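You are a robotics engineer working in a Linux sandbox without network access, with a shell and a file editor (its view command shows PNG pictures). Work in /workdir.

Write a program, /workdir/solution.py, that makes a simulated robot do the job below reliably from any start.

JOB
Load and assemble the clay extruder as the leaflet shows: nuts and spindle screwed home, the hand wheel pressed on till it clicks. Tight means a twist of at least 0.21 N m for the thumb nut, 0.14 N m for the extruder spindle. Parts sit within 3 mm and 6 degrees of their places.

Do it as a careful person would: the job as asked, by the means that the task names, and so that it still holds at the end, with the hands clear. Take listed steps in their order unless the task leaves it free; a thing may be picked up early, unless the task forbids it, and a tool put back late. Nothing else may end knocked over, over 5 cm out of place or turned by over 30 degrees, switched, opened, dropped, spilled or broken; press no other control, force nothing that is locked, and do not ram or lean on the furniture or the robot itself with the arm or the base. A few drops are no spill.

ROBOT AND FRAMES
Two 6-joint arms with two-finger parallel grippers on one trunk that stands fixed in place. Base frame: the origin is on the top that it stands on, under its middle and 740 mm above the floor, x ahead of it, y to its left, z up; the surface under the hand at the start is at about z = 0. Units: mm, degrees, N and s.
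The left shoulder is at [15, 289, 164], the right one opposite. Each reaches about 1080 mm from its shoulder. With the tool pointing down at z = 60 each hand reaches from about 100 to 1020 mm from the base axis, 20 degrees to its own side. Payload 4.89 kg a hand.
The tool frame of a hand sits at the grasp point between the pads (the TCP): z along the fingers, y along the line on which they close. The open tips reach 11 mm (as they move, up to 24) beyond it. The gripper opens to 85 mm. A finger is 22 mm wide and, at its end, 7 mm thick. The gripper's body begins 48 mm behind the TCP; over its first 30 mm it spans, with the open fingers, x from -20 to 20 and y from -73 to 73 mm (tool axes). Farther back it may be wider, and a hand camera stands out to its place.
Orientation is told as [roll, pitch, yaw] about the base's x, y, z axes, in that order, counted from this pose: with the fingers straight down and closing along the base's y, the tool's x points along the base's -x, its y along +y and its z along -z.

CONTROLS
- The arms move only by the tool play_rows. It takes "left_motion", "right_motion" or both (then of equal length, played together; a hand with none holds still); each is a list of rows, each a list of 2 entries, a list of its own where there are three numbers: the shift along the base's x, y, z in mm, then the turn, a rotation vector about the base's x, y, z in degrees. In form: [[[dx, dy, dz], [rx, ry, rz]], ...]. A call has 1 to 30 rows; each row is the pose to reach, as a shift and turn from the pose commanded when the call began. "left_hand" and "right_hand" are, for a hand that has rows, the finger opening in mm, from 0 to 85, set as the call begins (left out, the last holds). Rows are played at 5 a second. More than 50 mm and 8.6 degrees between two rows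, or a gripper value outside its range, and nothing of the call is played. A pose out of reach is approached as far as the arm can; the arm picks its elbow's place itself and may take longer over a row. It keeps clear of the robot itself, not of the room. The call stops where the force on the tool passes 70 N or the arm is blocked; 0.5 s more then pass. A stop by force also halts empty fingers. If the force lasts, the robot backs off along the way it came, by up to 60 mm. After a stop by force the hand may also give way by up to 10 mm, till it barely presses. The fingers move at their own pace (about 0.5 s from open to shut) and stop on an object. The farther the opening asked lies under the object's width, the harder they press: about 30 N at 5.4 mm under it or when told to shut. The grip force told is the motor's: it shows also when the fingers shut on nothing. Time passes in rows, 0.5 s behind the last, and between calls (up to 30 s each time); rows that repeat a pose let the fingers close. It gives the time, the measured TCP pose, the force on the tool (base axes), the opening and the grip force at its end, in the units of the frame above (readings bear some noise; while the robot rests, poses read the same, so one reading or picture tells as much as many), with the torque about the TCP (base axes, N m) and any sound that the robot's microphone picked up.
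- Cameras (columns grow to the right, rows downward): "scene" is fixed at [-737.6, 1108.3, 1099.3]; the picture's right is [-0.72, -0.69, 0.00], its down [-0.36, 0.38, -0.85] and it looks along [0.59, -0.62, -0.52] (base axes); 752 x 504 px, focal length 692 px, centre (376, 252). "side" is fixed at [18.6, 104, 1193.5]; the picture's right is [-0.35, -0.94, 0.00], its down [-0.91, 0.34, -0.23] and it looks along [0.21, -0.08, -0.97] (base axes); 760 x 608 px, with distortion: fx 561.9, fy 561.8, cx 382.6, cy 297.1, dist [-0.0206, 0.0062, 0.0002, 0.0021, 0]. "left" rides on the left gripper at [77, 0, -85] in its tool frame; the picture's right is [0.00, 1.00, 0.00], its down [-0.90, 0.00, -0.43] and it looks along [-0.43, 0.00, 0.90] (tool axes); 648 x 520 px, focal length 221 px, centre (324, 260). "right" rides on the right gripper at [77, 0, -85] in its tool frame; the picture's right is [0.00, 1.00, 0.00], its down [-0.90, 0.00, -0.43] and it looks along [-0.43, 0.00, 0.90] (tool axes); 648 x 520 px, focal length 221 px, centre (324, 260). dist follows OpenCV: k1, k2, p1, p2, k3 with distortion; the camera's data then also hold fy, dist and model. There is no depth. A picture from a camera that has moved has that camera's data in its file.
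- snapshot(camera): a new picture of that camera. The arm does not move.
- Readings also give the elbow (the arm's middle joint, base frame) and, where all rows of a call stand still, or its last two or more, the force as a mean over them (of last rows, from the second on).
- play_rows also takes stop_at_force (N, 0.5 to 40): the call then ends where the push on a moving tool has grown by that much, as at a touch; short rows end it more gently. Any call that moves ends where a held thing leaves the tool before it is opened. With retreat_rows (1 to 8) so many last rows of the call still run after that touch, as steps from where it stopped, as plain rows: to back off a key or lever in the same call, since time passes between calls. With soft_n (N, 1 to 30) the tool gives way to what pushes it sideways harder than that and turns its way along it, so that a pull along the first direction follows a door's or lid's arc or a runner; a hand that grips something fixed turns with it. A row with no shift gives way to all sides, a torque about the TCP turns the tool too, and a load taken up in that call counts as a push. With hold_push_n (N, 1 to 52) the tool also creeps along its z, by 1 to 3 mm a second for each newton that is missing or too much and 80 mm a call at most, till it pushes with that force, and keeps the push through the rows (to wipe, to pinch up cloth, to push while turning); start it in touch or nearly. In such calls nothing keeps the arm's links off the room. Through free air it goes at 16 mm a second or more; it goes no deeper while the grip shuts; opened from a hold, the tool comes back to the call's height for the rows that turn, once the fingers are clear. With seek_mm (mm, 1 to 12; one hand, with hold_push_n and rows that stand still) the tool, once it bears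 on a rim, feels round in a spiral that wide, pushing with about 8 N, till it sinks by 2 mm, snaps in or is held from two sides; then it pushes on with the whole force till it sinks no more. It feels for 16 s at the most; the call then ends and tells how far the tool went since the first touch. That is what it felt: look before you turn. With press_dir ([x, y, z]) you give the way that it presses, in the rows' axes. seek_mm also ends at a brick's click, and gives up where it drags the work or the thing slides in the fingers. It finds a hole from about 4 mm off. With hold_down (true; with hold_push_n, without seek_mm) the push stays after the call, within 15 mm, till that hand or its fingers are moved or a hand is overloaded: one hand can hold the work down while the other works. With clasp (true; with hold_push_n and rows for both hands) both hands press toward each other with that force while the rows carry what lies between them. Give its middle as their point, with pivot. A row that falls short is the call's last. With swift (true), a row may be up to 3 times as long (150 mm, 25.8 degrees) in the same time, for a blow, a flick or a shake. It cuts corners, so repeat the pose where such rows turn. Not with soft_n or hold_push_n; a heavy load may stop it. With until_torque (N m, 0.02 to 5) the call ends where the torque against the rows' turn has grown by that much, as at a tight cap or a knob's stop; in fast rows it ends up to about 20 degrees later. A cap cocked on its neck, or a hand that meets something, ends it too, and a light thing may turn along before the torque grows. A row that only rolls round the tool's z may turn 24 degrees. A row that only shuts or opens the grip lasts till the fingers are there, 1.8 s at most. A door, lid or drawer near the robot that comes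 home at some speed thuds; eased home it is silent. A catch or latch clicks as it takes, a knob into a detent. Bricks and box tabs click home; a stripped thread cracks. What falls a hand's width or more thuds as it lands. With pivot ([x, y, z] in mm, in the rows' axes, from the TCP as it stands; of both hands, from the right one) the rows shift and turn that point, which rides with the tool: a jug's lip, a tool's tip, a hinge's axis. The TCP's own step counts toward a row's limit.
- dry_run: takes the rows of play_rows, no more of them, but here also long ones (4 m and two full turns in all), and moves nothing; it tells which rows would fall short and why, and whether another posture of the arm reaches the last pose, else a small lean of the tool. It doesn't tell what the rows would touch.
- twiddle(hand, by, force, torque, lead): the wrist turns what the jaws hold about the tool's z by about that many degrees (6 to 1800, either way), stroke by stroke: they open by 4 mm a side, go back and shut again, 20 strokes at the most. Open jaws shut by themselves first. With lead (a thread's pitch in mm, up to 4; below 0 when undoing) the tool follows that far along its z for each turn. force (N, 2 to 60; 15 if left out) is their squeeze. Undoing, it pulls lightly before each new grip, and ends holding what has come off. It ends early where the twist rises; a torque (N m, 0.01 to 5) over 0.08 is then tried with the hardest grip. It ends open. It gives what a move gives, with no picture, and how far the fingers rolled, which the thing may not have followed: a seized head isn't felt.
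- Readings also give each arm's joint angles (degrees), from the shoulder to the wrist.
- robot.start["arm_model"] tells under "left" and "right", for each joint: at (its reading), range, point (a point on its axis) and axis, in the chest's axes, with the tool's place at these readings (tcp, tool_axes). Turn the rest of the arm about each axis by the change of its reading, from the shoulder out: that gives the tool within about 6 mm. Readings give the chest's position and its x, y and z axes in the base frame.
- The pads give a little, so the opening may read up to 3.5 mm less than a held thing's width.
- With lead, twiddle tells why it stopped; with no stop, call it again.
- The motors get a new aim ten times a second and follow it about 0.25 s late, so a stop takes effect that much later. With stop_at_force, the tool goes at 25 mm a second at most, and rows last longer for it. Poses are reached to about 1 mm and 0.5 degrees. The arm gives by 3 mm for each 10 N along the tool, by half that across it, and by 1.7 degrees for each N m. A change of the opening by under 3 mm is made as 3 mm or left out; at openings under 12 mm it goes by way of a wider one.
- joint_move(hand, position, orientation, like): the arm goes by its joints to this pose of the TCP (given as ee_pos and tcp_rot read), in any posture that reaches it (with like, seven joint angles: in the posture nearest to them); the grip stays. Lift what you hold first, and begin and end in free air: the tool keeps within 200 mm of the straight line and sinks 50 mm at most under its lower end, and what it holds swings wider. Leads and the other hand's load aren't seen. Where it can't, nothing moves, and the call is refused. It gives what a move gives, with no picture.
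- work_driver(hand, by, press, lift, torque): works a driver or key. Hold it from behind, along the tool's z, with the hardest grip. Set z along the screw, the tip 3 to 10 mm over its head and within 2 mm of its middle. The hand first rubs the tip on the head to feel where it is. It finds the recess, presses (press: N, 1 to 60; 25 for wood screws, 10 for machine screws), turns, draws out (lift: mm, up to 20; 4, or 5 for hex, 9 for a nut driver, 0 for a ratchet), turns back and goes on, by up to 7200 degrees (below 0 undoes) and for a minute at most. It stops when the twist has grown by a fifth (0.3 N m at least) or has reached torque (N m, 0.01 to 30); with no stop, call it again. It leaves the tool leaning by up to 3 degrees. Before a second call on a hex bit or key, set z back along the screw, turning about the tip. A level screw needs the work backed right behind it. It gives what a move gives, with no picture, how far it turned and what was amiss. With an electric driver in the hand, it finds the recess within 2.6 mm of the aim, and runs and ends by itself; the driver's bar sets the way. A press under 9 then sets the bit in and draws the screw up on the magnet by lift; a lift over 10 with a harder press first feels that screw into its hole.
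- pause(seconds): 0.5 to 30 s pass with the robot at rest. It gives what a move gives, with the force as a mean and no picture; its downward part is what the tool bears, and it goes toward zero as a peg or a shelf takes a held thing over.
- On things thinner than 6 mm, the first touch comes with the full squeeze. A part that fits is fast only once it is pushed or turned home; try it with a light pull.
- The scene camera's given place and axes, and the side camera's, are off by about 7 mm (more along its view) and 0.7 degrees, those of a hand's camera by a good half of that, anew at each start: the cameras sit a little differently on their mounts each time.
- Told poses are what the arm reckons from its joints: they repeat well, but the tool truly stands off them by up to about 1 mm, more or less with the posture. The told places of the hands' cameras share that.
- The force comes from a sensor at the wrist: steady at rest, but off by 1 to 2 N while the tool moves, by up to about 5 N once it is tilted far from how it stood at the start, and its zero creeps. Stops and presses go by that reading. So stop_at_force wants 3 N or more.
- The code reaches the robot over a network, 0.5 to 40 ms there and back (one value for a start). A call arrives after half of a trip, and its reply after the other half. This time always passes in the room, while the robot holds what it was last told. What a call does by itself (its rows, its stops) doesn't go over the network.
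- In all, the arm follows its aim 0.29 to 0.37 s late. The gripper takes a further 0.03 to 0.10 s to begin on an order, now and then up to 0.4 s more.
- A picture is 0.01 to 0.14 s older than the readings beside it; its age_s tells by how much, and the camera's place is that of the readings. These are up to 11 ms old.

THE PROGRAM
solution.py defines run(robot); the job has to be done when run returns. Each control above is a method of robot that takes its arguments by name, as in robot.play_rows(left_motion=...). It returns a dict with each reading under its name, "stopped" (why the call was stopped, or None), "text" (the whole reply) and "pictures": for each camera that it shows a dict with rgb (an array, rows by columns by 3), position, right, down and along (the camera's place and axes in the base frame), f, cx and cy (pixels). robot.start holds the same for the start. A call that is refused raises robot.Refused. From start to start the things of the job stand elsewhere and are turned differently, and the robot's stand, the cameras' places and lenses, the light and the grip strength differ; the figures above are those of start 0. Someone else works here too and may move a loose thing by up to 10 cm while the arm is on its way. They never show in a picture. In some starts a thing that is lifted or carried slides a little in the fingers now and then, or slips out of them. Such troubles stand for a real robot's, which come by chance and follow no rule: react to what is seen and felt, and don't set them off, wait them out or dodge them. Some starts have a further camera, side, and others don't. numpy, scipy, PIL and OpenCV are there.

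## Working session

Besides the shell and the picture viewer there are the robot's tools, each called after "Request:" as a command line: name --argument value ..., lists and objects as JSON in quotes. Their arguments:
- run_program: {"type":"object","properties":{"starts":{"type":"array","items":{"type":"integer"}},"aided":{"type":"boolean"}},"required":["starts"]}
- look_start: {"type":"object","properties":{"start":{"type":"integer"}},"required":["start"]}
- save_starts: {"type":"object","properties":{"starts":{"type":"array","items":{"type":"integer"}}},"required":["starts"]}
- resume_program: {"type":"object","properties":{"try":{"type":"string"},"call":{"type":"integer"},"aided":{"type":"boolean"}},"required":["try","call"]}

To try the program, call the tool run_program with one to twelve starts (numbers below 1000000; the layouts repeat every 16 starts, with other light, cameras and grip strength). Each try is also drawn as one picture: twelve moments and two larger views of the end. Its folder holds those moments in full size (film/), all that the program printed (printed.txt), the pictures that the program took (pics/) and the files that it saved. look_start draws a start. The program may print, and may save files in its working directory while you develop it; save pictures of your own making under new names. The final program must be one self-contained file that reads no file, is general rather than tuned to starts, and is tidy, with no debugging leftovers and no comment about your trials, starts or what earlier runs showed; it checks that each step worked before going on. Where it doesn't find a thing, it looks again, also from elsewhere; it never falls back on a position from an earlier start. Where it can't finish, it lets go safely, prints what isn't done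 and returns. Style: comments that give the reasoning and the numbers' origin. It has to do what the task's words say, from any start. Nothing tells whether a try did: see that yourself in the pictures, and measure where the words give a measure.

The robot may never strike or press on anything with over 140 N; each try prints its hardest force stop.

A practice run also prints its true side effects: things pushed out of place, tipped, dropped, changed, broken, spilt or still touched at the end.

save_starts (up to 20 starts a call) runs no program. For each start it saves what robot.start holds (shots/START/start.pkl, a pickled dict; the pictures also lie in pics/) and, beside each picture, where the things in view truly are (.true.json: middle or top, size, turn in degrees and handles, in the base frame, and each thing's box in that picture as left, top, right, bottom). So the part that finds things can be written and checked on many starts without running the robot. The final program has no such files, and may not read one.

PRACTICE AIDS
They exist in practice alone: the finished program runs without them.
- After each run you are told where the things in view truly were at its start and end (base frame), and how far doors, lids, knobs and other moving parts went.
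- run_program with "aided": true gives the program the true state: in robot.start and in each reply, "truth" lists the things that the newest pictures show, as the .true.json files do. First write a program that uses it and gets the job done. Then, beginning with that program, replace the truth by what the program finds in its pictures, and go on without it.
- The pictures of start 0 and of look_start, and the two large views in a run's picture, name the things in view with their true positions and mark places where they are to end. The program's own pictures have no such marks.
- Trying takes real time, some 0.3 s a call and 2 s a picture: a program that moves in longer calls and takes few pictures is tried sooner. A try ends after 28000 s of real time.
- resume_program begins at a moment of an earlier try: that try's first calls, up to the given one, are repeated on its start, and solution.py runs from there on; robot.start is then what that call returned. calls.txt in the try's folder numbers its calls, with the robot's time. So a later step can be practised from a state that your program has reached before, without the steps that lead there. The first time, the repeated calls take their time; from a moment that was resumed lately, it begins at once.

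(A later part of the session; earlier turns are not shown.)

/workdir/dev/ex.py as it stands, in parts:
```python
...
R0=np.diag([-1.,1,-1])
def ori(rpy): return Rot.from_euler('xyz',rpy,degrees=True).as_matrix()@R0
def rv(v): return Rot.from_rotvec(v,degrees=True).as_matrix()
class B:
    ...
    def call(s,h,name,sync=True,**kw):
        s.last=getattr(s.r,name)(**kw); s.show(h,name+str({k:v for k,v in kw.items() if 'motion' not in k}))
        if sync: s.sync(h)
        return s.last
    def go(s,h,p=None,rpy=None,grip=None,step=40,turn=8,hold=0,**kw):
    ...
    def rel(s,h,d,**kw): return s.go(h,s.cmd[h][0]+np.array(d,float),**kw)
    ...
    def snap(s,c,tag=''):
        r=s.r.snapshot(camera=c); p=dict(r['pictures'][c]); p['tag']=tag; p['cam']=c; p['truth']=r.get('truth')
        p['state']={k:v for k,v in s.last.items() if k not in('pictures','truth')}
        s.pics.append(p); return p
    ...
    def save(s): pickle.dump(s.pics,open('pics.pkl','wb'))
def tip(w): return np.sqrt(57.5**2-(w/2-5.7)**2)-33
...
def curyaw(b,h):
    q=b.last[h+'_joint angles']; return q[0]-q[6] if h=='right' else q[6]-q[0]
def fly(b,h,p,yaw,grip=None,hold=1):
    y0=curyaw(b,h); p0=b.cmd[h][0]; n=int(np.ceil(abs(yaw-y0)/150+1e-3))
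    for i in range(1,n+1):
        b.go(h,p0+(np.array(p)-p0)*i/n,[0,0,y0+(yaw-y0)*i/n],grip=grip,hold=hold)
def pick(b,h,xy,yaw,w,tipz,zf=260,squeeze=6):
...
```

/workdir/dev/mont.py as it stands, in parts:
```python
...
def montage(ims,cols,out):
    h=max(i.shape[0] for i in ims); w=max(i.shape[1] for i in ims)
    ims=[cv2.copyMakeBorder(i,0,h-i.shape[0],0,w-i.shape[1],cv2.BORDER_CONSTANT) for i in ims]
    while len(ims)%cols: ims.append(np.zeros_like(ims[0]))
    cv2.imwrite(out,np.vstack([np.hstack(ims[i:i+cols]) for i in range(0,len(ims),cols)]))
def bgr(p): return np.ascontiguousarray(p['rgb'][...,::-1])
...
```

```bash
cd /workdir; cat dev/ba1.py; cat dev/mont.py; cat shots/0/pics/*scene*.true.json | head -c 5000
```

```text
import sys; sys.path.insert(0,'/workdir/dev')
from mont import *
from scipy.spatial.transform import Rotation as Rot
from scipy.ndimage import map_coordinates
P=pickle.load(open(sys.argv[1]+'/pics.pkl','rb')); P=[p for p in P if p['tag']=='stand']
q0=dict(cx=315.4,cy=-83.1,yaw=0,bL=80,bW=44,bT=8,sL=66,sW=30,sz=66,sb=56,pp=50,pz=141,tz=168,pr=8,tr=4,hr=11,hz=63,grow=0.)
names=list(q0)
def solids(q): return [('b',(0,0,q['bT']/2),(q['bW'],q['bL'],q['bT']/2)),('b',(0,0,(q['sz']+q['sb'])/2),(q['sW'],q['sL'],(q['sz']-q['sb'])/2))]+\
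   [('r',(0,s*q['pp'],q['pz']/2),(q['pr'],q['pr'],q['pz']/2)) for s in(-1,1)]+[('r',(0,s*q['pp'],q['tz']/2),(q['tr'],q['tr'],q['tz']/2)) for s in(-1,1)]
def edges(q,eye):
    Ps,Ts,K=[],[],[]
    for j,(k,c,h) in enumerate(solids(q)):
        c=np.array(c,float);h=np.array(h,float)
        if k=='b':
            for ax in(0,1):
                for s in(-1,1):
                    for t in(-1,1):
                        n=40 if ax else 20
                        p=np.zeros((n,3)); p[:,ax]=np.linspace(-.92,.92,n); p[:,1-ax]=s; p[:,2]=t
                        Ps.append(c+p*h); Ts.append(np.tile(np.eye(3)[ax],(n,1))); K+=[j*10+(t>0)]*n
        else:
            a=np.linspace(0,2*np.pi,24,endpoint=False); o=np.stack([np.cos(a),np.sin(a),0*a],1)
            Ps.append(c+o*h+[0,0,h[2]]); Ts.append(np.cross([0,0,1],o)); K+=[j*10]*24
            if j<4:
              e=(eye-c)[:2]; b=np.arctan2(e[1],e[0]); w=np.arccos(min(1,h[0]/np.hypot(*e)))
              for s in(-1,1):
                o=np.array([np.cos(b+s*w),np.sin(b+s*w),0]); z=np.linspace(95,138,10)
                Ps.append(c*[1,1,0]+o*h[0]+z[:,None]*[0,0,1]); Ts.append(np.tile([0,0,s*1.],(10,1))); K+=[j*10+2]*10
    a=np.linspace(0,2*np.pi,24,endpoint=False); o=np.stack([np.cos(a),np.sin(a),0*a],1)
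    Ps.append(o*q['hr']+[0,0,q['hz']]); Ts.append(np.cross([0,0,1],o)); K+=[99]*24
    return np.vstack(Ps),np.vstack(Ts),np.array(K)
def inside(q,X,m=0.3):
    r=np.zeros(X.shape[:-1],bool)
    for k,c,h in solids(q):
        d=X-c
        r|=(np.abs(d)<np.array(h)-m).all(-1) if k=='b' else (np.hypot(d[...,0],d[...,1])<h[0]-m)&(np.abs(d[...,2])<h[2]-m)
    return r
def frame(p,x):
    q=dict(zip(names,x[6:]))
    A=np.stack([p['right'],p['down'],p['along']],1); pos=p['position']+A@x[:3]; A=A@Rot.from_rotvec(x[3:6],degrees=True).as_matrix()
    Rz=Rot.from_euler('z',q['yaw'],degrees=True).as_matrix()
    return q,Rz.T@(pos-[q['cx'],q['cy'],0]),Rz.T@A
def pr(p,eye,A,X):
    c=(X-eye)@A; return c[...,:2]/c[...,2:]*p['f']+[p['cx']-.5,p['cy']-.5]
x=np.r_[-0.34,-1.26,-1.55,0.17,-0.36,0.24,[q0[n] for n in names]]
fixed=sys.argv[2].split(',') if len(sys.argv)>2 else []
for reach in (3,2,2,1.5,1.5,1.5):
    data=[]
    for p in P:
        q,eye,A=frame(p,x); X,T,K=edges(q,eye)
        d=eye-X; d/=np.linalg.norm(d,axis=1)[:,None]
        vis=~inside(q,X[:,None]+d[:,None]*np.arange(1,200,1.)[None,:,None]).any(1)|(K==99)
        u=pr(p,eye,A,X); t=pr(p,eye,A,X+.1*T)-u; n=np.stack([t[:,1],-t[:,0]],1); n/=np.linalg.norm(n,axis=1)[:,None]
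        # outward sign
        vis&=(u[:,1]>4)&(u[:,1]<296)
        ts=np.arange(-reach-.5,reach+.51,.25); S=u[:,None]+n[:,None]*ts[None,:,None]
        im=cv2.GaussianBlur(p['rgb'].astype(np.float32),(0,0),.6)
        prof=np.stack([map_coordinates(im[...,c],[S[...,1],S[...,0]],order=3) for c in range(3)],-1)
        g=np.linalg.norm(prof[:,2:]-prof[:,:-2],axis=-1); k=g.argmax(1); ok=vis&(k>0)&(k<g.shape[1]-1)&(g.max(1)>5)
        k=np.clip(k,1,g.shape[1]-2); i=np.arange(len(k)); a,b,c=g[i,k-1],g[i,k],g[i,k+1]
        off=ts[k+1]+.25*.5*(a-c)/np.minimum(a-2*b+c,-1e-6)
        br=np.sign((prof[i,k+2]-prof[i,k]).sum(1))
        data.append((p,ok,n,u+n*off[:,None],K,br))
    def res(x):
        r=[]
        for p,ok,n,tg,K,br in data:
            q,eye,A=frame(p,x); X,T,K=edges(q,eye); r.append((((pr(p,eye,A,X)-tg)*n).sum(1)+q['grow']*br)[ok])
        return np.concatenate(r)
    for it in range(4):
        r=res(x); J=np.stack([(res(x+e*1e-3)-r)/1e-3 for e in np.eye(len(x))],1); w=1/(1+(r/.3)**2)
        lam=np.r_[np.ones(6)*1e-3,[1e9 if n in fixed else 1e-3 for n in names]]
        x=x-np.linalg.solve(J.T@(J*w[:,None])+np.diag(lam),J.T@(w*r))
print(x[:6].round(2),dict(zip(names,x[6:].round(2).tolist())),np.median(abs(r)),len(r))
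Ks=np.concatenate([d[4][d[1]] for d in data])
for k in np.unique(Ks): print(k,(Ks==k).sum(),np.median(abs(r[Ks==k])).round(2),end=' | ')
outs=[]
for p,ok,n,tg,K,br in data:
    q,eye,A=frame(p,x); X,T,K=edges(q,eye); u=pr(p,eye,A,X); im=up(bgr(p),4)
    for a in u[ok]: cv2.circle(im,tuple(((a+.5)*4).astype(int).tolist()),1,(0,0,255),-1)
    c=((u.mean(0))*4).astype(int); outs.append(im[max(0,c[1]-300):c[1]+300,c[0]-330:c[0]+330])
montage(outs[::2]+outs[-1:],3,'/workdir/tmp/a.png')
import sys,pickle,cv2,numpy as np
def montage(ims,cols,out):
    h=max(i.shape[0] for i in ims); w=max(i.shape[1] for i in ims)
    ims=[cv2.copyMakeBorder(i,0,h-i.shape[0],0,w-i.shape[1],cv2.BORDER_CONSTANT) for i in ims]
    while len(ims)%cols: ims.append(np.zeros_like(ims[0]))
    cv2.imwrite(out,np.vstack([np.hstack(ims[i:i+cols]) for i in range(0,len(ims),cols)]))
def bgr(p): return np.ascontiguousarray(p['rgb'][...,::-1])
def up(im,k): return cv2.resize(im,None,fx=k,fy=k,interpolation=cv2.INTER_CUBIC)
if __name__=='__main__':
    # mont.py run ids cols [x0,y0,x1,y1,scale]
    P=pickle.load(open(sys.argv[1]+'/pics.pkl','rb'))
    ids=eval('list('+sys.argv[2]+')'); cols=int(sys.argv[3])
    ims=[]
    for i in ids:
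        im=bgr(P[i])
        if len(sys.argv)>4:
            x0,y0,x1,y1,k=eval(sys.argv[4]); im=up(im[y0:y1,x0:x1],k)
        im=im.copy(); cv2.putText(im,f"{i} {P[i].get('tag','')}",(3,14),0,0.5,(0,255,255),1)
        ims.append(im)
    montage(ims,cols,sys.argv[5] if len(sys.argv)>5 else '/workdir/tmp/a.png')
{"time_s": 0.0, "things": [{"name": "star die", "centre": [95.0, 28.0, 6.0], "size": [35.0, 35.0, 12.0], "yaw": 18.0, "tilt": 0, "foot_top_z": [0.0, 12.0], "box": [426, 335, 440, 347]}, {"name": "extruder barrel", "centre": [429.0, 5.0, 37.0], "size": [45.0, 45.0, 74.0], "yaw": -76.0, "tilt": 0, "foot_top_z": [0.0, 74.0], "box": [337, 259, 354, 290]}, {"name": "pink clay billet", "centre": [293.0, 327.0, 11.0], "size": [33.0, 33.0, 22.0], "yaw": -26.0, "tilt": 0, "foot_top_z": [0.0, 22.0], "box": [281, 352, 294, 368]}, {"name": "yellow clay billet", "centre": [316.0, 74.0, 11.0], "size": [33.0, 33.0, 22.0], "yaw": 41.0, "tilt": 0, "foot_top_z": [0.0, 22.0], "box": [350, 303, 360, 317]}, {"name": "extruder piston", "centre": [339.0, -209.0, 10.0], "size": [35.0, 35.0, 19.0], "yaw": 179.0, "tilt": 0, "foot_top_z": [0.0, 19.0], "box": [416, 259, 426, 271]}, {"name": "extruder yoke", "centre": [496.0, -122.0, 5.0], "size": [132.0, 30.0, 10.0], "yaw": 176.0, "tilt": 0, "foot_top_z": [0.0, 10.0], "box": [342, 246, 355, 260]}, {"name": "thumb nut", "centre": [235.0, -247.0, 8.0], "size": [28.0, 28.0, 16.0], "yaw": -174.0, "tilt": 0, "foot_top_z": [0.0, 16.0], "box": [452, 269, 462, 278]}, {"name": "thumb nut", "centre": [402.0, -520.0, 8.0], "size": [28.0, 28.0, 16.0], "yaw": 71.0, "tilt": 0, "foot_top_z": [0.0, 16.0], "box": [464, 216, 473, 224]}, {"name": "extruder spindle", "centre": [154.0, -136.0, 11.0], "size": [26.0, 26.0, 72.0], "yaw": 167.0, "tilt": 80, "foot_top_z":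 [-11.0, 32.0], "box": [442, 295, 469, 306]}, {"name": "hand wheel", "centre": [401.0, -296.0, 10.0], "size": [50.0, 50.0, 20.0], "yaw": 28.0, "tilt": 0, "foot_top_z": [0.0, 20.0], "box": [415, 239, 432, 251]}, {"name": "leaflet", "centre": [603.0, 189.0, 133.0], "size": [420.0, 193.0, 265.0], "yaw": -97.0, "tilt": 0, "foot_top_z": [0.0, 265.0], "box": [158, 182, 335, 335]}, {"name": "spindle rest", "centre": [295.0, -420.0, 12.0], "size": [50.0, 50.0, 24.0], "yaw": -90.0, "tilt": 0, "foot_top_z": [0.0, 24.0], "box": [465, 234, 485, 252]}, {"name": "blue clay billet", "centre": [335.0, 240.0, 11.0], "size": [33.0, 33.0, 22.0], "yaw": -90.0, "tilt": 0, "foot_top_z": [0.0, 22.0], "box": [297, 328, 311, 343]}]}
```

View /workdir/start0/pics/000_side.png

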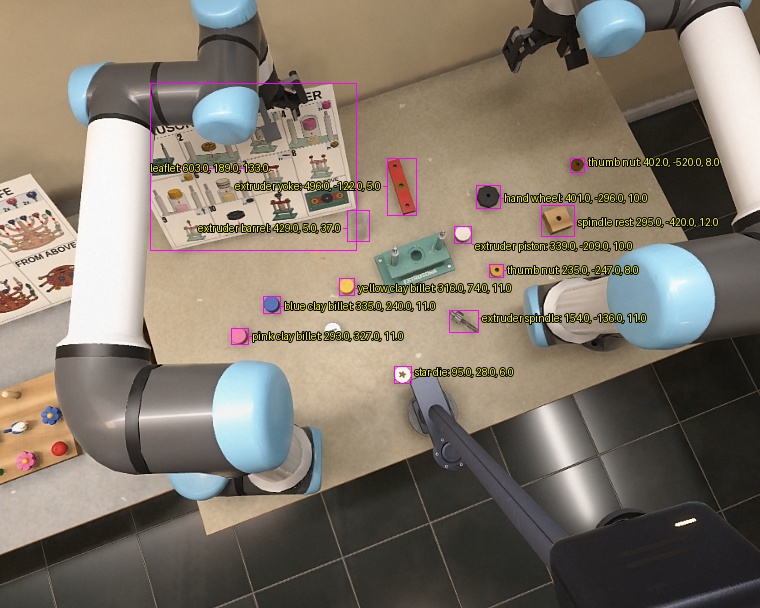

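```bash
cd /workdir; python3 - <<'E'
import pickle
for r in ['003','004','005','006','007']:
    P=pickle.load(open(f'runs/{r}_start0/pics.pkl','rb')); print(r,[(i,p['tag']) for i,p in enumerate(P)])
E
tail -5 runs/007_start0/calls.txt; python3 dev/mont.py runs/003_start0 "range(0,4)" 2
```

```text
003 [(0, 'leaf'), (1, 'leaf'), (2, 'leaf'), (3, 'leaf'), (4, 'leaf'), (5, 'leaf'), (6, 'leaf'), (7, 'leaf'), (8, 'stand'), (9, 'stand'), (10, 'stand'), (11, 'stand'), (12, 'stand'), (13, 'stand'), (14, 'stand'), (15, 'stand'), (16, 'stand'), (17, 'stand'), (18, 'stand'), (19, 'stand'), (20, 'stand'), (21, 'stand'), (22, 'fingers'), (23, 'fingers'), (24, 'fingers'), (25, 'fingers'), (26, 'fingers'), (27, 'fingers')]
004 [(0, 'hand'), (1, 'hand'), (2, 'hand'), (3, ''), (4, 'hand'), (5, 'hand'), (6, 'mast'), (7, 'mast'), (8, 'mast'), (9, 'mast'), (10, 'mast'), (11, '')]
005 [(0, 'pre'), (1, 'held'), (2, 'lifted'), (3, 'above'), (4, 'released'), (5, 'after'), (6, 'pre'), (7, 'held'), (8, 'lifted'), (9, 'above'), (10, 'released'), (11, 'after'), (12, 'pre'), (13, 'held'), (14, 'lifted'), (15, 'above'), (16, 'released'), (17, 'after'), (18, 'pre'), (19, 'held'), (20, 'lifted'), (21, 'above'), (22, 'released'), (23, 'after'), (24, 'pre'), (25, 'held'), (26, 'lifted'), (27, 'above'), (28, 'released'), (29, 'after')]
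006 [(0, 'pre'), (1, 'held'), (2, 'lifted'), (3, 'above'), (4, 'released'), (5, 'after'), (6, 'pre'), (7, 'held'), (8, 'lifted'), (9, 'above'), (10, 'touch')]
007 [(0, 'nut'), (1, 'nut'), (2, 'nut'), (3, 'nut')]
124 209.7 s snapshot
125 258.8 s twiddle
126 258.8 s snapshot
127 294.8 s twiddle
128 294.8 s snapshot
```

View /workdir/tmp/a.png

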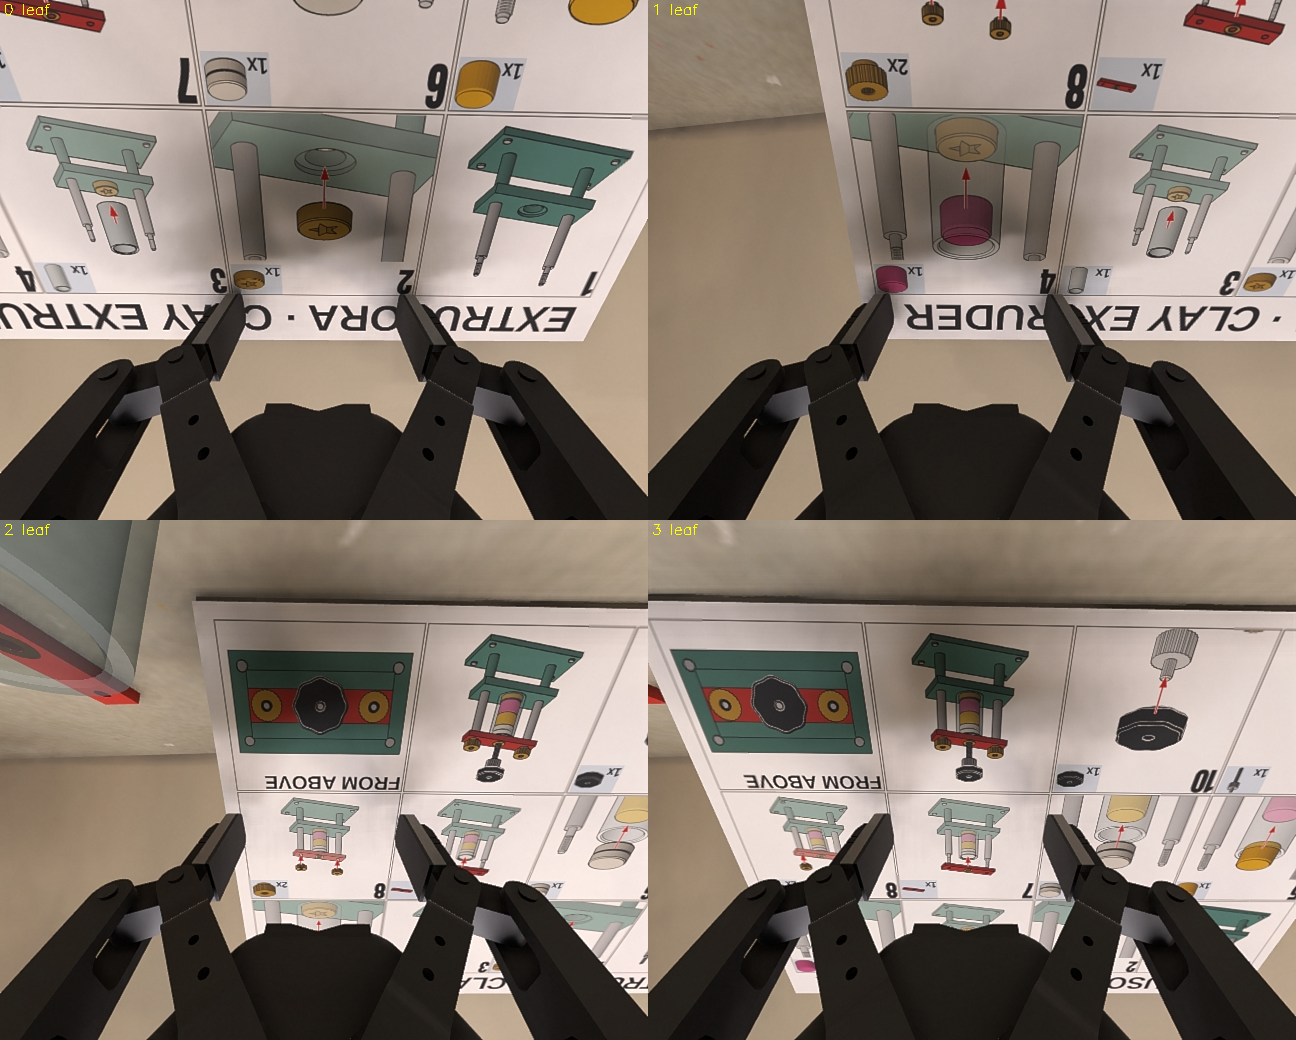

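```bash
cd /workdir; cat > solution.py <<'E'
import sys; sys.path.insert(0,'/workdir/dev')
from ex import *
def run(robot):
    b=B(robot); h='right'
    def nut(): print([ (t['name'],t['centre'],t['yaw'],t['tilt']) for t in b.snap(h,'nut')['truth'] if 'nut' in t['name'] and t['centre'][2]>100])
    # torque check of first nut
    b.go(h,grip=0,hold=4); nut()
    p,R=b.cmd[h]
    b.go(h,p,R@rv([0,0,20]),turn=1,until_torque=0.35)
    b.call(h,'pause',seconds=0.5); nut()
    b.go(h,grip=45,hold=3)
    b.quiet=True
    b.rel(h,[0,0,80])
    # look at rest and spindle
    for xy,z in (((295,-420),130),((295,-420),70),((154,-136),140),((154,-136),80),((401,-296),130),((401,-296),70)):
        b.go(h,[*b.cmd[h][0][:2],260]) if np.hypot(*(b.cmd[h][0][:2]-xy))>100 else None
        if b.cmd[h][0][2]>200: fly(b,h,[xy[0]+40,xy[1],260],0 if xy[0]>200 else 170,grip=85)
        b.go(h,[xy[0]+(40 if xy[0]>200 else -20),xy[1],z],hold=1); b.snap(h,'look')
    b.go(h,[*b.cmd[h][0][:2],260])
    pick(b,h,(402,-520),0,28,6.5)
    fly(b,h,[315.4,-35,260],-90)
    b.quiet=False
    b.go(h,[315.4,-35.3,169+6.5+tip(28)+4],hold=1); b.snap(h,'above')
    b.go(h,[315.4,-35.3,155+6.5+tip(28)],step=2,stop_at_force=5); nut()
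    for i in range(4):
        r=b.call(h,'twiddle',hand=h,by=1800,force=15,torque=0.3,lead=1.3); nut()
        if r['stopped']: break
    b.go(h,[315.4,-35.3,260],[0,0,curyaw(b,h)])
    b.save()
E
```

```text
(no output)
```

Request:
resume_program --try "runs/007_start0" --call 127 --aided true

```text
start 0: the program ran to its end; ended at 525 s after 49 calls; force stops 0; side effects: none; picture: runs/008_start0/film.png
truly, at the start (base frame, mm): star die middle [95.0, 28.0, 6.0], turned 18.0 degrees; extruder barrel middle [429.0, 5.0, 37.0], turned -76.0 degrees; pink clay billet middle [293.0, 327.0, 11.0], turned -26.0 degrees; yellow clay billet middle [316.0, 74.0, 11.0], turned 41.0 degrees; extruder piston middle [339.0, -209.0, 10.0], turned 179.0 degrees; extruder yoke middle [496.0, -122.0, 5.0], turned 176.0 degrees; thumb nut middle [235.0, -247.0, 8.0], turned -174.0 degrees; thumb nut middle [402.0, -520.0, 8.0], turned 71.0 degrees; extruder spindle middle [154.0, -136.0, 11.0], turned 167.0 degrees; hand wheel middle [401.0, -296.0, 10.0], turned 28.0 degrees; leaflet middle [603.0, 189.0, 133.0], turned -97.0 degrees; spindle rest middle [295.0, -420.0, 12.0], turned -90.0 degrees; blue clay billet middle [335.0, 240.0, 11.0], turned -90.0 degrees
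truly, at the end (base frame, mm): extruder barrel middle [316.0, -86.0, 103.0], turned 11.0 degrees; pink clay billet middle [316.0, -86.0, 86.0], turned -126.0 degrees; yellow clay billet middle [315.0, -85.0, 108.0], turned 38.0 degrees; extruder piston middle [315.0, -86.0, 129.0], turned 176.0 degrees; extruder yoke middle [315.0, -85.0, 145.0], turned -89.0 degrees; thumb nut middle [315.0, -135.0, 158.0], turned 169.0 degrees; thumb nut middle [315.0, -35.0, 158.0], turned -48.0 degrees; extruder spindle middle [154.0, -136.0, 11.0], turned 167.0 degrees; hand wheel middle [401.0, -296.0, 10.0], turned 28.0 degrees; blue clay billet middle [335.0, 240.0, 11.0], turned -90.0 degrees; ribbon die middle [235.0, 135.0, 6.0], turned -90.0 degrees; leaflet middle [603.0, 189.0, 133.0], turned -97.0 degrees
go [314.7, -134.9, 182.6] r t 296.6 [314.7, -134.9, 182.8] [0.4, 0.8, -70.4] F [0.7, 0.2, 0.1] T [0.03, 0.07, -0.04] op 27.8 30.1  
[('thumb nut', [315.0, -135.0, 158.0], 170.0, 0)]
go [314.7, -134.9, 182.6]{'until_torque': 0.35} r t 302.5 [314.6, -134.5, 182.7] [0.5, 0.8, -89.7] F [0.4, 0.0, -0.4] T [0.0, 0.01, 0.2] op 27.8 29.6  
pause{'seconds': 0.5} r t 303.5 [314.6, -134.5, 182.7] [0.5, 0.9, -89.9] F [0.6, 0.1, -0.4] T [0.03, 0.08, 0.09] op 27.8 29.8  
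[('thumb nut', [315.0, -135.0, 158.0], 169.0, 0)]
go [314.6, -134.5, 182.7] r t 305.1 [314.5, -134.5, 182.7] [0.5, 0.9, -90.4] F [0.2, 0.3, -0.2] T [-0.05, 0.05, 0.0] op 44.8 0.0  
go [315.4, -35.3, 203.4] r t 349.2 [314.7, -35.6, 203.8] [-0.1, 0.1, -90.3] F [0.3, 0.0, 0.1] T [-0.01, 0.06, 0.0] op 27.8 28.8  
go [315.4, -35.3, 185.4]{'stop_at_force': 5} r t 351.5 [315.1, -35.1, 190.0] [-0.2, 0.3, -90.3] F [-0.4, -0.1, -0.5] T [-0.01, -0.04, -0.01] op 27.8 28.8 stopped in row 9 (right hand): the force on the tool changed by as much as was asked; the commanded pose now lies on the row's line, as far along as t 
[('thumb nut', [315.0, -135.0, 158.0], 169.0, 0), ('thumb nut', [315.0, -35.0, 167.0], -16.0, 0)]
twiddle{'hand': 'right', 'by': 1800, 'force': 15, 'torque': 0.3, 'lead': 1.3} r t 411.6 [314.7, -35.2, 186.7] [-0.2, 0.8, -110.1] F [0.0, 0.2, -0.3] T [-0.03, 0.02, 0.0] op 41.4 0.0  {'fingers rolled': 920.0, 'strokes': 6}
[('thumb nut', [315.0, -135.0, 158.0], 169.0, 0), ('thumb nut', [315.0, -35.0, 162.0], 146.0, 0)]
twiddle{'hand': 'right', 'by': 1800, 'force': 15, 'torque': 0.3, 'lead': 1.3} r t 471.8 [314.4, -35.7, 183.5] [0.4, 0.8, -110.3] F [0.5, 0.7, -0.8] T [-0.11, 0.1, 0.0] op 41.4 0.1  {'fingers rolled': 900.0, 'strokes': 6}
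[('thumb nut', [315.0, -135.0, 158.0], 169.0, 0), ('thumb nut', [315.0, -35.0, 159.0], -33.0, 0)]
twiddle{'hand': 'right', 'by': 1800, 'force': 15, 'torque': 0.3, 'lead': 1.3} r t 524.4 [315.0, -35.2, 182.7] [0.6, -0.9, 27.4] F [0.1, 0.3, -0.5] T [-0.05, 0.03, -0.02] op 41.4 0.0 the twist at the wrist rose to the torque asked for 
[('thumb nut', [315.0, -135.0, 158.0], 169.0, 0), ('thumb nut', [315.0, -35.0, 158.0], -48.0, 0)]
go [315.4, -35.3, 260.0] r t 525.4 [314.5, -35.1, 259.8] [0.2, 0.0, 27.4] F [0.2, 0.1, -1.1] T [-0.03, 0.05, -0.01] op 41.4 0.1
```

```bash
cd /workdir; python3 dev/mont.py runs/008_start0 "range(2,8)" 3 "174,40,474,300,2"; tail -3 runs/008_start0/calls.txt
```

```text
174 524.4 s twiddle
175 524.4 s snapshot
176 525.4 s play_rows
```

View /workdir/tmp/a.png

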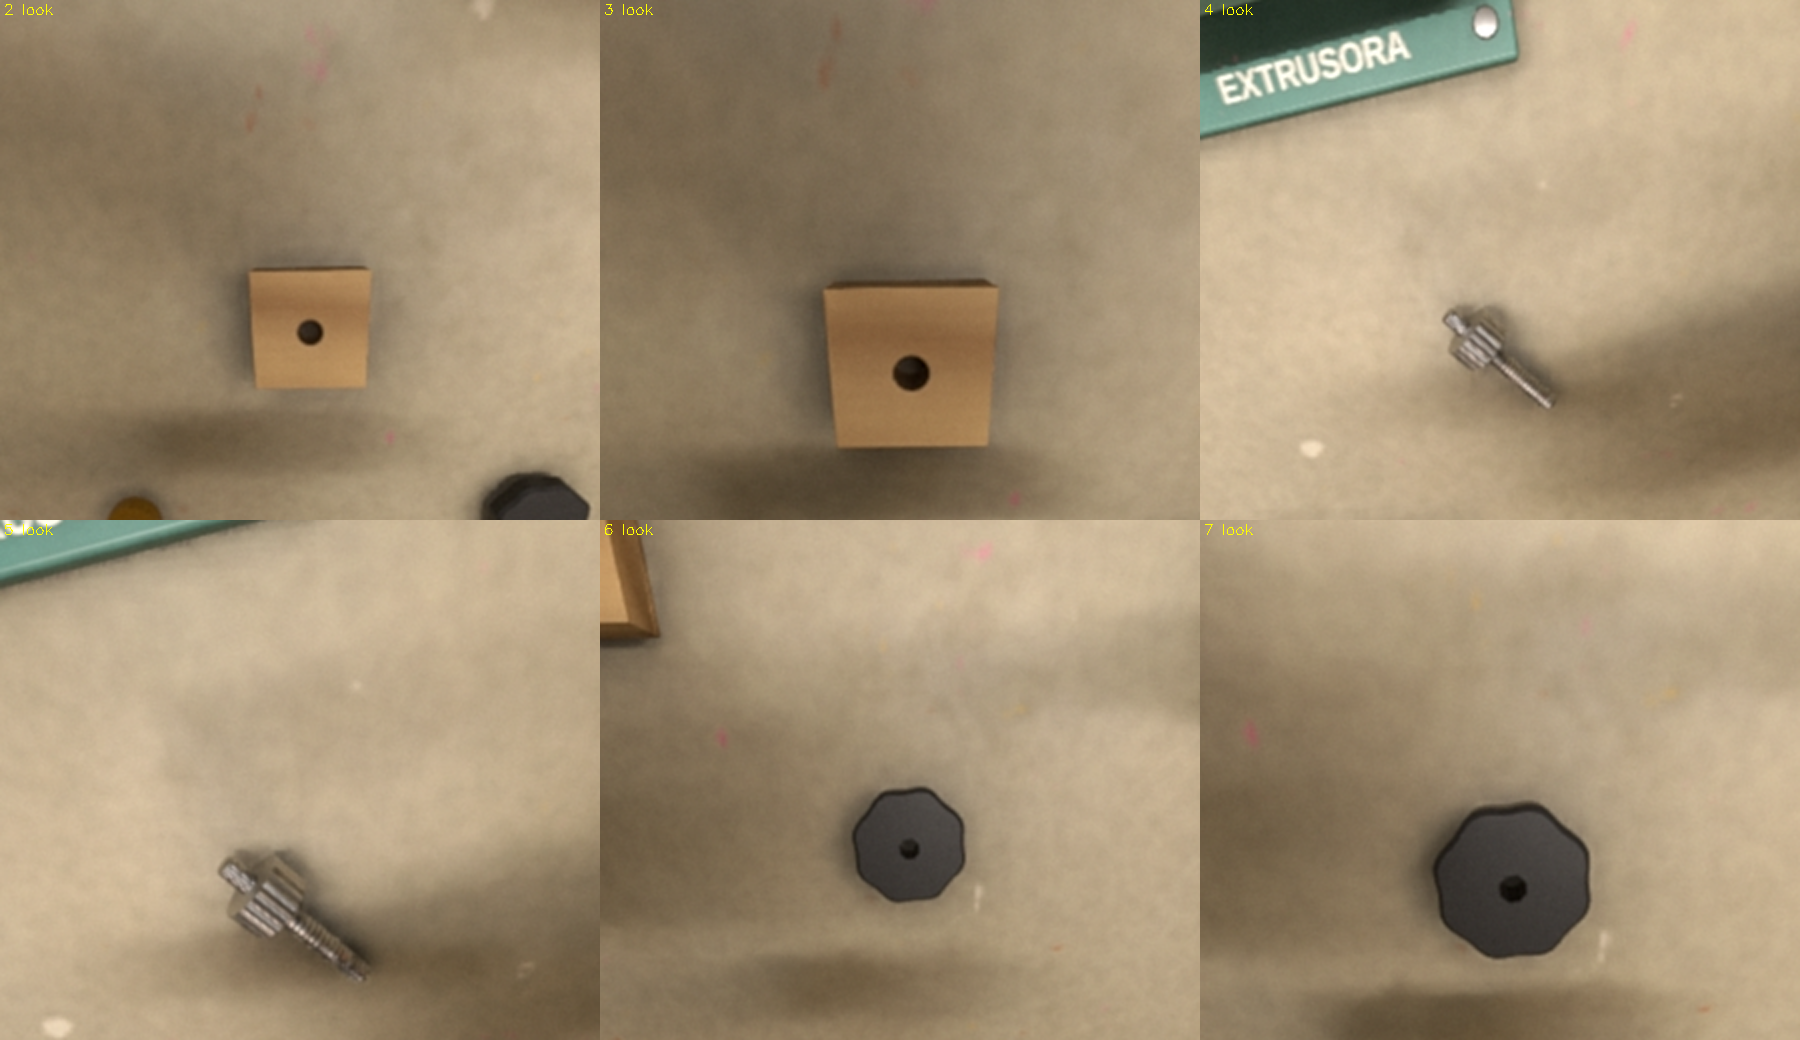

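```bash
cd /workdir; cat > dev/rect.py <<'E'
import sys; sys.path.insert(0,'/workdir/dev')
from mont import *
from scipy.spatial.transform import Rotation as Rot
def camera(p,delta=None):
    A=np.stack([p['right'],p['down'],p['along']],1); pos=np.array(p['position'],float)
    if delta is not None:
        pos=pos+A@delta[:3]; A=A@Rot.from_rotvec(delta[3:6],degrees=True).as_matrix()
    return pos,A
def proj(p,X,delta=None):
    pos,A=camera(p,delta); c=(X-pos)@A; return c[...,:2]/c[...,2:]*p['f']+[p['cx']-.5,p['cy']-.5]
D0=np.array([-2.85,-2.02,-1.0,0.09,-0.32,0.29])
def plane(p,c,ex,ey,half=45,k=8,delta=D0,grid=True):
    t=np.arange(-half*k,half*k+1)/k
    X=np.array(c,float)+t[None,:,None]*np.array(ex,float)+t[:,None,None]*np.array(ey,float)
    u=proj(p,X,delta).astype(np.float32); im=cv2.remap(bgr(p),u[...,0],u[...,1],cv2.INTER_CUBIC)
    if grid:
        for a in range(-half//10*10,half+1,10):
            for b in range(-half//10*10,half+1,10): cv2.circle(im,((a+half)*k,(b+half)*k),2 if a or b else 4,(0,0,255),-1)
    return im
E
python3 - <<'E'
import sys; sys.path.insert(0,'/workdir/dev')
from rect import *
P=pickle.load(open('runs/008_start0/pics.pkl','rb'))
print([t for t in P[5]['truth'] if 'spindle' in t['name']])
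ims=[plane(P[3],(295,-420,24),(1,0,0),(0,-1,0),40),plane(P[5],(154,-136,11),(1,0,0),(0,-1,0),40),plane(P[7],(401,-296,20),(1,0,0),(0,-1,0),40)]
montage(ims,3,'tmp/a.png')
import json,glob
for s in range(16):
    T={}
    for f in glob.glob(f'shots/{s}/pics/*.true.json'):
        for t in json.load(open(f))['things']: T[t['name']]=t
    t=T.get('extruder spindle'); print(s,t and (t['centre'],t['yaw'],t['tilt']),T.get('spindle rest',{}).get('centre'))
E
```

```text
[{'name': 'extruder spindle', 'centre': [154.0, -136.0, 11.0], 'size': [26.0, 26.0, 72.0], 'yaw': 167.0, 'tilt': 80, 'foot_top_z': [-11.0, 32.0]}, {'name': 'spindle rest', 'centre': [295.0, -420.0, 12.0], 'size': [50.0, 50.0, 24.0], 'yaw': -90.0, 'tilt': 0, 'foot_top_z': [0.0, 24.0]}]
0 ([154.0, -136.0, 11.0], 167.0, 80) [295.0, -420.0, 12.0]
1 ([-3.0, -233.0, 11.0], -157.0, 80) None
2 ([483.0, -265.0, 11.0], -94.0, 80) [295.0, -320.0, 12.0]
3 ([106.0, -196.0, 11.0], -157.0, 80) [195.0, -320.0, 12.0]
4 ([175.0, -185.0, 11.0], -179.0, 80) None
5 ([303.0, -126.0, 11.0], -127.0, 80) None
6 ([211.0, -150.0, 11.0], -162.0, 80) None
7 ([188.0, -234.0, 11.0], -117.0, 80) [295.0, -320.0, 12.0]
8 ([196.0, -134.0, 11.0], 177.0, 80) None
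9 ([384.0, -274.0, 11.0], -27.0, 80) [295.0, -220.0, 12.0]
10 ([503.0, -171.0, 11.0], -150.0, 80) [295.0, -320.0, 12.0]
11 ([241.0, -210.0, 11.0], -39.0, 80) None
12 ([224.0, -298.0, 11.0], 163.0, 80) None
13 ([528.0, -156.0, 11.0], 40.0, 80) [295.0, -320.0, 12.0]
14 ([269.0, -168.0, 11.0], 16.0, 80) [295.0, -370.0, 12.0]
15 ([328.0, -110.0, 13.0], -83.0, 90) None
```

View /workdir/tmp/a.png

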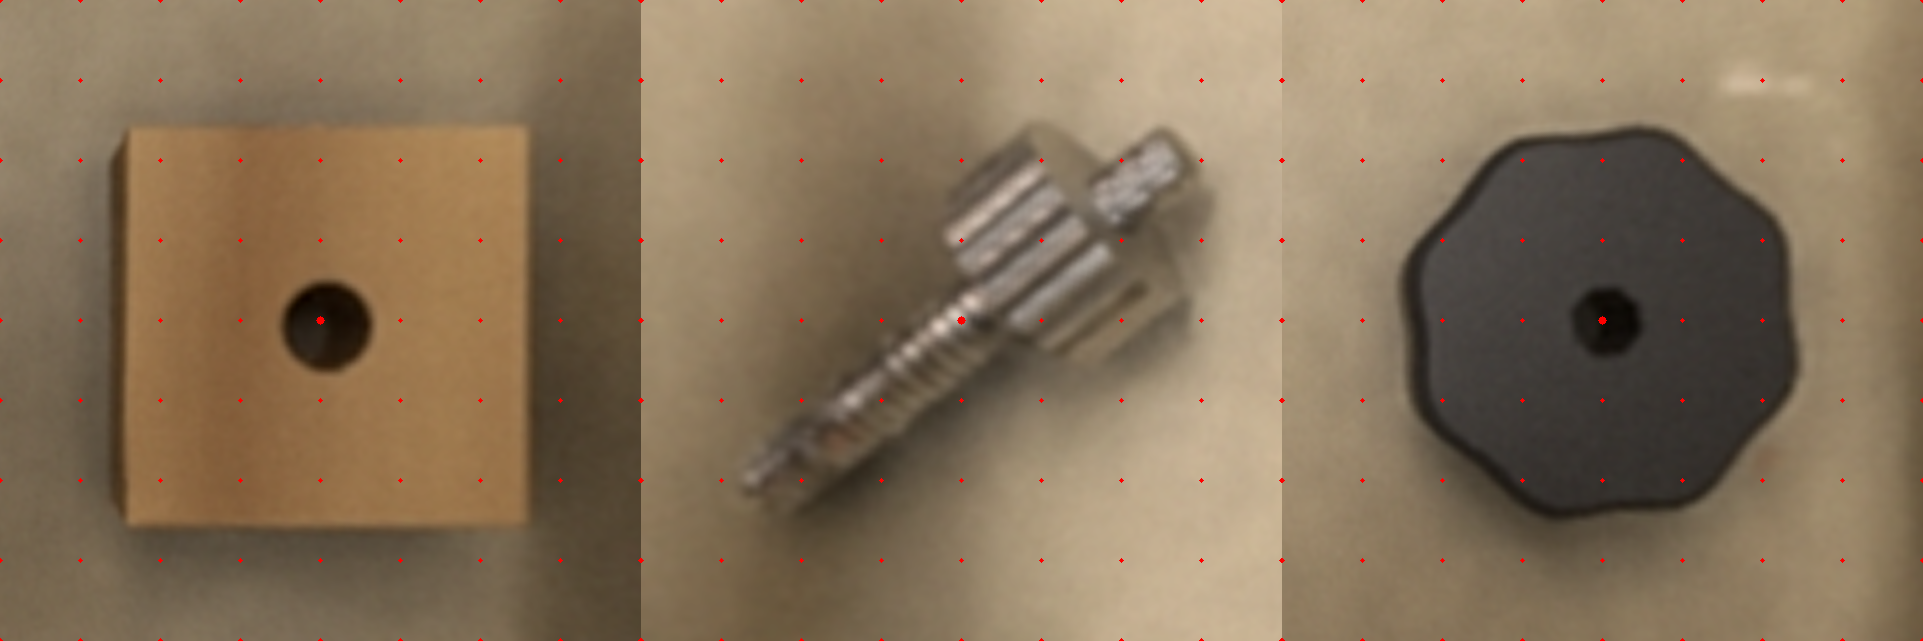

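```bash
cd /workdir; python3 - <<'E'
import sys; sys.path.insert(0,'/workdir/dev')
from rect import *
P=pickle.load(open('runs/008_start0/pics.pkl','rb'))
az=np.radians(38); el=np.radians(10)
a=np.array([np.cos(az)*np.cos(el),np.sin(az)*np.cos(el),np.sin(el)]); s=np.array([np.sin(az),-np.cos(az),0])
ims=[plane(P[i],(154,-136,10.6),a,s,45,10)[230:670] for i in (4,5)]
print(P[4]['position'],P[5]['position'])
montage(ims,1,'tmp/a.png')
E
cat > solution.py <<'E'
import sys; sys.path.insert(0,'/workdir/dev')
from ex import *
def frame(az,lean):
    # camera side toward azimuth az; tool z leans toward az by lean degrees
    return rv([0,0,az+180])@rv([0,lean,0])@R0
def run(robot):
    b=B(robot); h='right'
    def sp(): print([ (t['name'],t['centre'],t['yaw'],t['tilt']) for t in b.snap(h,'sp')['truth'] if 'extruder spindle' in t['name']])
    az=np.radians(38); el=np.radians(10)
    a=np.array([np.cos(az)*np.cos(el),np.sin(az)*np.cos(el),np.sin(el)])
    head=np.array([154,-136,10.6])+15*a
    for lean in (45,35,25,10):
        R=frame(218,lean); z=R[:,2]; print(z.round(2),R[:,0].round(2))
        p=head-z*(tip(26)-8)
        p0,Ra=b.cmd[h]
        v=Rot.from_matrix(R@Ra.T).as_rotvec(degrees=True)
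        print(lean,robot.dry_run(right_motion=[[list((p-p0)*[1,1,0]),list(v)],[list(p-p0),list(v)]])['text'][:400])
    b.save()
E
```

```text
[ 209.9 -151.   225.3] [ 209.6 -151.7  165.1]
```

View /workdir/tmp/a.png

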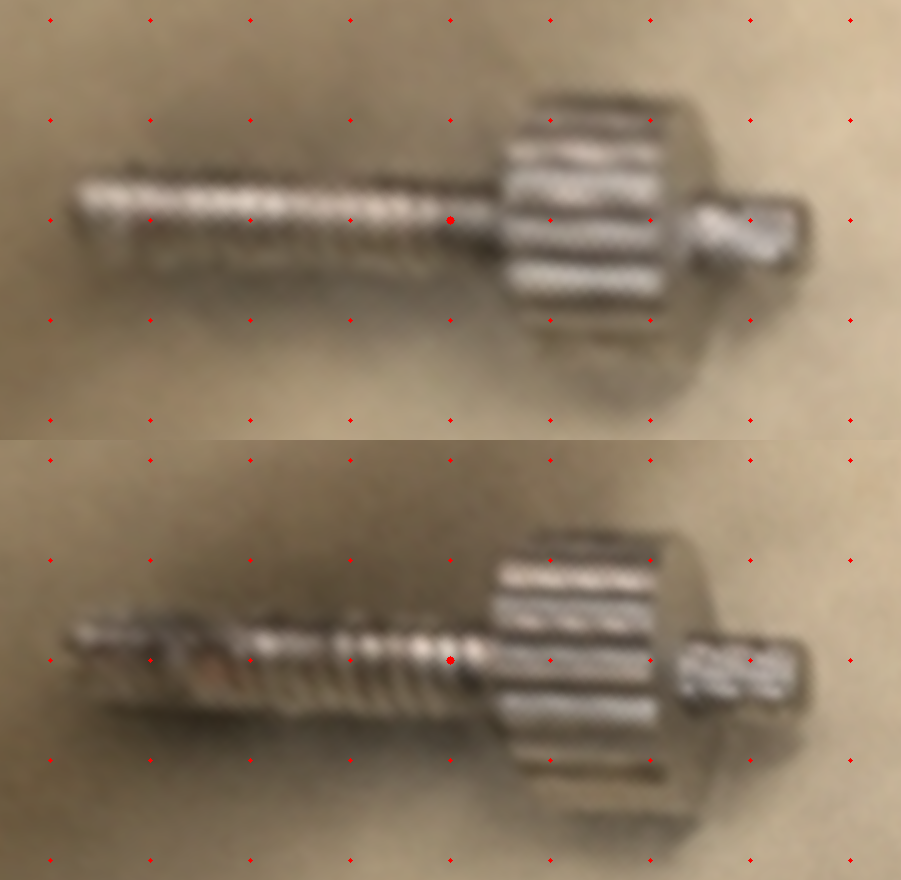

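Request:
resume_program --try "runs/008_start0" --call 176 --aided true

```text
start 0: the program ran to its end; ended at 518 s after 4 calls; force stops 0; side effects: none; picture: runs/009_start0/film.png
truly, at the start (base frame, mm): star die middle [95.0, 28.0, 6.0], turned 18.0 degrees; extruder barrel middle [429.0, 5.0, 37.0], turned -76.0 degrees; pink clay billet middle [293.0, 327.0, 11.0], turned -26.0 degrees; yellow clay billet middle [316.0, 74.0, 11.0], turned 41.0 degrees; extruder piston middle [339.0, -209.0, 10.0], turned 179.0 degrees; extruder yoke middle [496.0, -122.0, 5.0], turned 176.0 degrees; thumb nut middle [235.0, -247.0, 8.0], turned -174.0 degrees; thumb nut middle [402.0, -520.0, 8.0], turned 71.0 degrees; extruder spindle middle [154.0, -136.0, 11.0], turned 167.0 degrees; hand wheel middle [401.0, -296.0, 10.0], turned 28.0 degrees; leaflet middle [603.0, 189.0, 133.0], turned -97.0 degrees; spindle rest middle [295.0, -420.0, 12.0], turned -90.0 degrees; blue clay billet middle [335.0, 240.0, 11.0], turned -90.0 degrees
truly, at the end (base frame, mm): extruder barrel middle [316.0, -86.0, 103.0], turned 11.0 degrees; pink clay billet middle [316.0, -86.0, 86.0], turned -126.0 degrees; yellow clay billet middle [315.0, -85.0, 108.0], turned 38.0 degrees; extruder piston middle [315.0, -86.0, 129.0], turned 176.0 degrees; extruder yoke middle [315.0, -85.0, 145.0], turned -89.0 degrees; thumb nut middle [315.0, -135.0, 158.0], turned 169.0 degrees; thumb nut middle [315.0, -35.0, 158.0], turned -89.0 degrees; extruder spindle middle [154.0, -136.0, 11.0], turned 167.0 degrees; hand wheel middle [401.0, -296.0, 10.0], turned 28.0 degrees; blue clay billet middle [335.0, 240.0, 11.0], turned -90.0 degrees; ribbon die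 middle [235.0, 135.0, 6.0], turned -90.0 degrees; leaflet middle [603.0, 189.0, 133.0], turned -97.0 degrees
[-0.56 -0.44 -0.71] [-0.56 -0.44  0.71]
45 every row is in reach
[-0.45 -0.35 -0.82] [-0.65 -0.5   0.57]
35 every row is in reach
[-0.33 -0.26 -0.91] [-0.71 -0.56  0.42]
25 every row is in reach
[-0.14 -0.11 -0.98] [-0.78 -0.61  0.17]
10 every row is in reach
```

```bash
cd /workdir; cat > solution.py <<'E'
import sys; sys.path.insert(0,'/workdir/dev')
from ex import *
def frame(az,lean):
    return rv([0,0,az+180])@rv([0,lean,0])@R0
def run(robot):
    b=B(robot); h='right'; b.n=60
    def sp(c=h): print([ (t['centre'],t['yaw'],t['tilt']) for t in b.snap(c,'sp')['truth'] if 'extruder spindle' in t['name']])
    az=np.radians(37.3); el=np.radians(10)
    a=np.array([np.cos(az)*np.cos(el),np.sin(az)*np.cos(el),np.sin(el)])
    head=np.array([154,-136,10.6])+14.5*a
    lean=40
    R=frame(217.3,lean); z=R[:,2]; back=tip(26)-6
    p=head-z*back
    b.quiet=True
    b.go(h,[*p[:2],270],frame(217.3,0),grip=45)
    b.go(h,[*p[:2],130],frame(217.3,0))
    b.go(h,p+[0,0,50],R,hold=1); sp()
    b.quiet=False
    b.go(h,p,step=10,hold=1,stop_at_force=5)
    b.go(h,grip=20,hold=3); sp()
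    b.go(h,p+[0,0,60]); sp()
    b.quiet=True
    b.go(h,[*p[:2],280])
    # rotation that stands the spindle up
    Q=Rot.align_vectors([[0,0,1]],[a])[0].as_matrix(); R2=Q@R
    b.go(h,None,R2); sp()
    az2=180
    R3=rv([0,0,az2-217.3])@R2
    print(R3.round(2))
    def at(ztip): return np.array([315.3,-85.3,ztip+51.5])-R3[:,2]*back
    b.go(h,at(200),R3); 
    b.go('left',[315,150,260],[0,0,-90]); b.go('left',[315,120,215],rv([-50,0,0])@ori([0,0,-90]),hold=1)
    b.go(h,at(160),hold=1); sp(); sp('left')
    b.quiet=False
    b.go(h,at(138),step=2,stop_at_force=5); print(at(138)); sp(); sp('left')
    b.save()
E
```

```text
(no output)
```

Request:
resume_program --try "runs/008_start0" --call 176 --aided true

```text
start 0: the program ran to its end; ended at 540 s after 21 calls; force stops 0; side effects: press spindle is still touched; picture: runs/010_start0/film.png
truly, at the start (base frame, mm): star die middle [95.0, 28.0, 6.0], turned 18.0 degrees; extruder barrel middle [429.0, 5.0, 37.0], turned -76.0 degrees; pink clay billet middle [293.0, 327.0, 11.0], turned -26.0 degrees; yellow clay billet middle [316.0, 74.0, 11.0], turned 41.0 degrees; extruder piston middle [339.0, -209.0, 10.0], turned 179.0 degrees; extruder yoke middle [496.0, -122.0, 5.0], turned 176.0 degrees; thumb nut middle [235.0, -247.0, 8.0], turned -174.0 degrees; thumb nut middle [402.0, -520.0, 8.0], turned 71.0 degrees; extruder spindle middle [154.0, -136.0, 11.0], turned 167.0 degrees; hand wheel middle [401.0, -296.0, 10.0], turned 28.0 degrees; leaflet middle [603.0, 189.0, 133.0], turned -97.0 degrees; spindle rest middle [295.0, -420.0, 12.0], turned -90.0 degrees; blue clay billet middle [335.0, 240.0, 11.0], turned -90.0 degrees
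truly, at the end (base frame, mm): star die middle [316.0, -85.0, 69.0], turned -30.0 degrees; extruder barrel middle [316.0, -86.0, 103.0], turned 11.0 degrees; pink clay billet middle [316.0, -86.0, 86.0], turned -126.0 degrees; yellow clay billet middle [315.0, -85.0, 108.0], turned 38.0 degrees; extruder piston middle [315.0, -86.0, 129.0], turned 176.0 degrees; extruder yoke middle [315.0, -85.0, 145.0], turned -89.0 degrees; thumb nut middle [315.0, -135.0, 158.0], turned 169.0 degrees; thumb nut middle [315.0, -35.0, 158.0], turned -90.0 degrees; extruder spindle middle [326.0, -85.0, 186.0], turned 169.0 degrees; hand wheel middle [401.0, -296.0, 10.0], turned 28.0 degrees; ribbon die middle [235.0, 135.0, 6.0], turned -90.0 degrees; blue clay billet middle [335.0, 240.0, 11.0], turned -90.0 degrees; leaflet middle [603.0, 189.0, 133.0], turned -97.0 degrees; spindle rest middle [295.0, -420.0, 12.0], turned -90.0 degrees
[([154.0, -136.0, 11.0], 167.0, 80)]
go [174.6, -120.3, 26.9]{'stop_at_force': 5} r t 525.6 [175.8, -119.9, 38.1] [0.1, 39.6, 37.0] F [0.0, 1.0, 0.1] T [-0.14, -0.01, 0.08] op 44.8 0.0 stopped in row 5 (right hand): the arm was blocked (hand on  
go [175.8, -119.9, 38.1] r t 527.1 [175.9, -119.8, 38.1] [0.1, 39.6, 37.0] F [0.0, 1.1, 0.0] T [-0.17, 0.0, 0.08] op 25.5 29.0  {'the right wrist leant on something, up to 12 N': '', 'hardest press of base, trunk or arm so far': '72 N', 'stops so far': 1}
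[([154.0, -136.0, 11.0], 167.0, 80)]
go [174.6, -120.3, 86.9] r t 528.2 [174.5, -120.5, 86.8] [0.1, 39.5, 37.0] F [-0.2, 1.0, -1.1] T [-0.15, -0.04, 0.08] op 25.5 29.3  {'hardest press of base, trunk or arm so far': '72 N', 'stops so far': 1}
[([153.0, -137.0, 59.0], 167.0, 80)]
[([192.0, -107.0, 248.0], -154.0, 1)]
[[-0.77  0.    0.64]
 [ 0.    1.   -0.  ]
 [-0.64 -0.   -0.77]]
[([326.0, -85.0, 193.0], 169.0, 1)]
[([326.0, -85.0, 193.0], 169.0, 1)]
go [303.7, -85.3, 203.3]{'stop_at_force': 5} r t 540.4 [304.1, -85.1, 218.2] [0.4, -39.9, 0.1] F [0.8, 0.8, 0.4] T [-0.09, 0.1, -0.01] op 25.5 29.0 stopped in row 6 (right hand): the force on the tool changed 
[303.70750141 -85.3        203.31540184]
[([326.0, -85.0, 186.0], 169.0, 1)]
[([326.0, -85.0, 186.0], 169.0, 1)]
```

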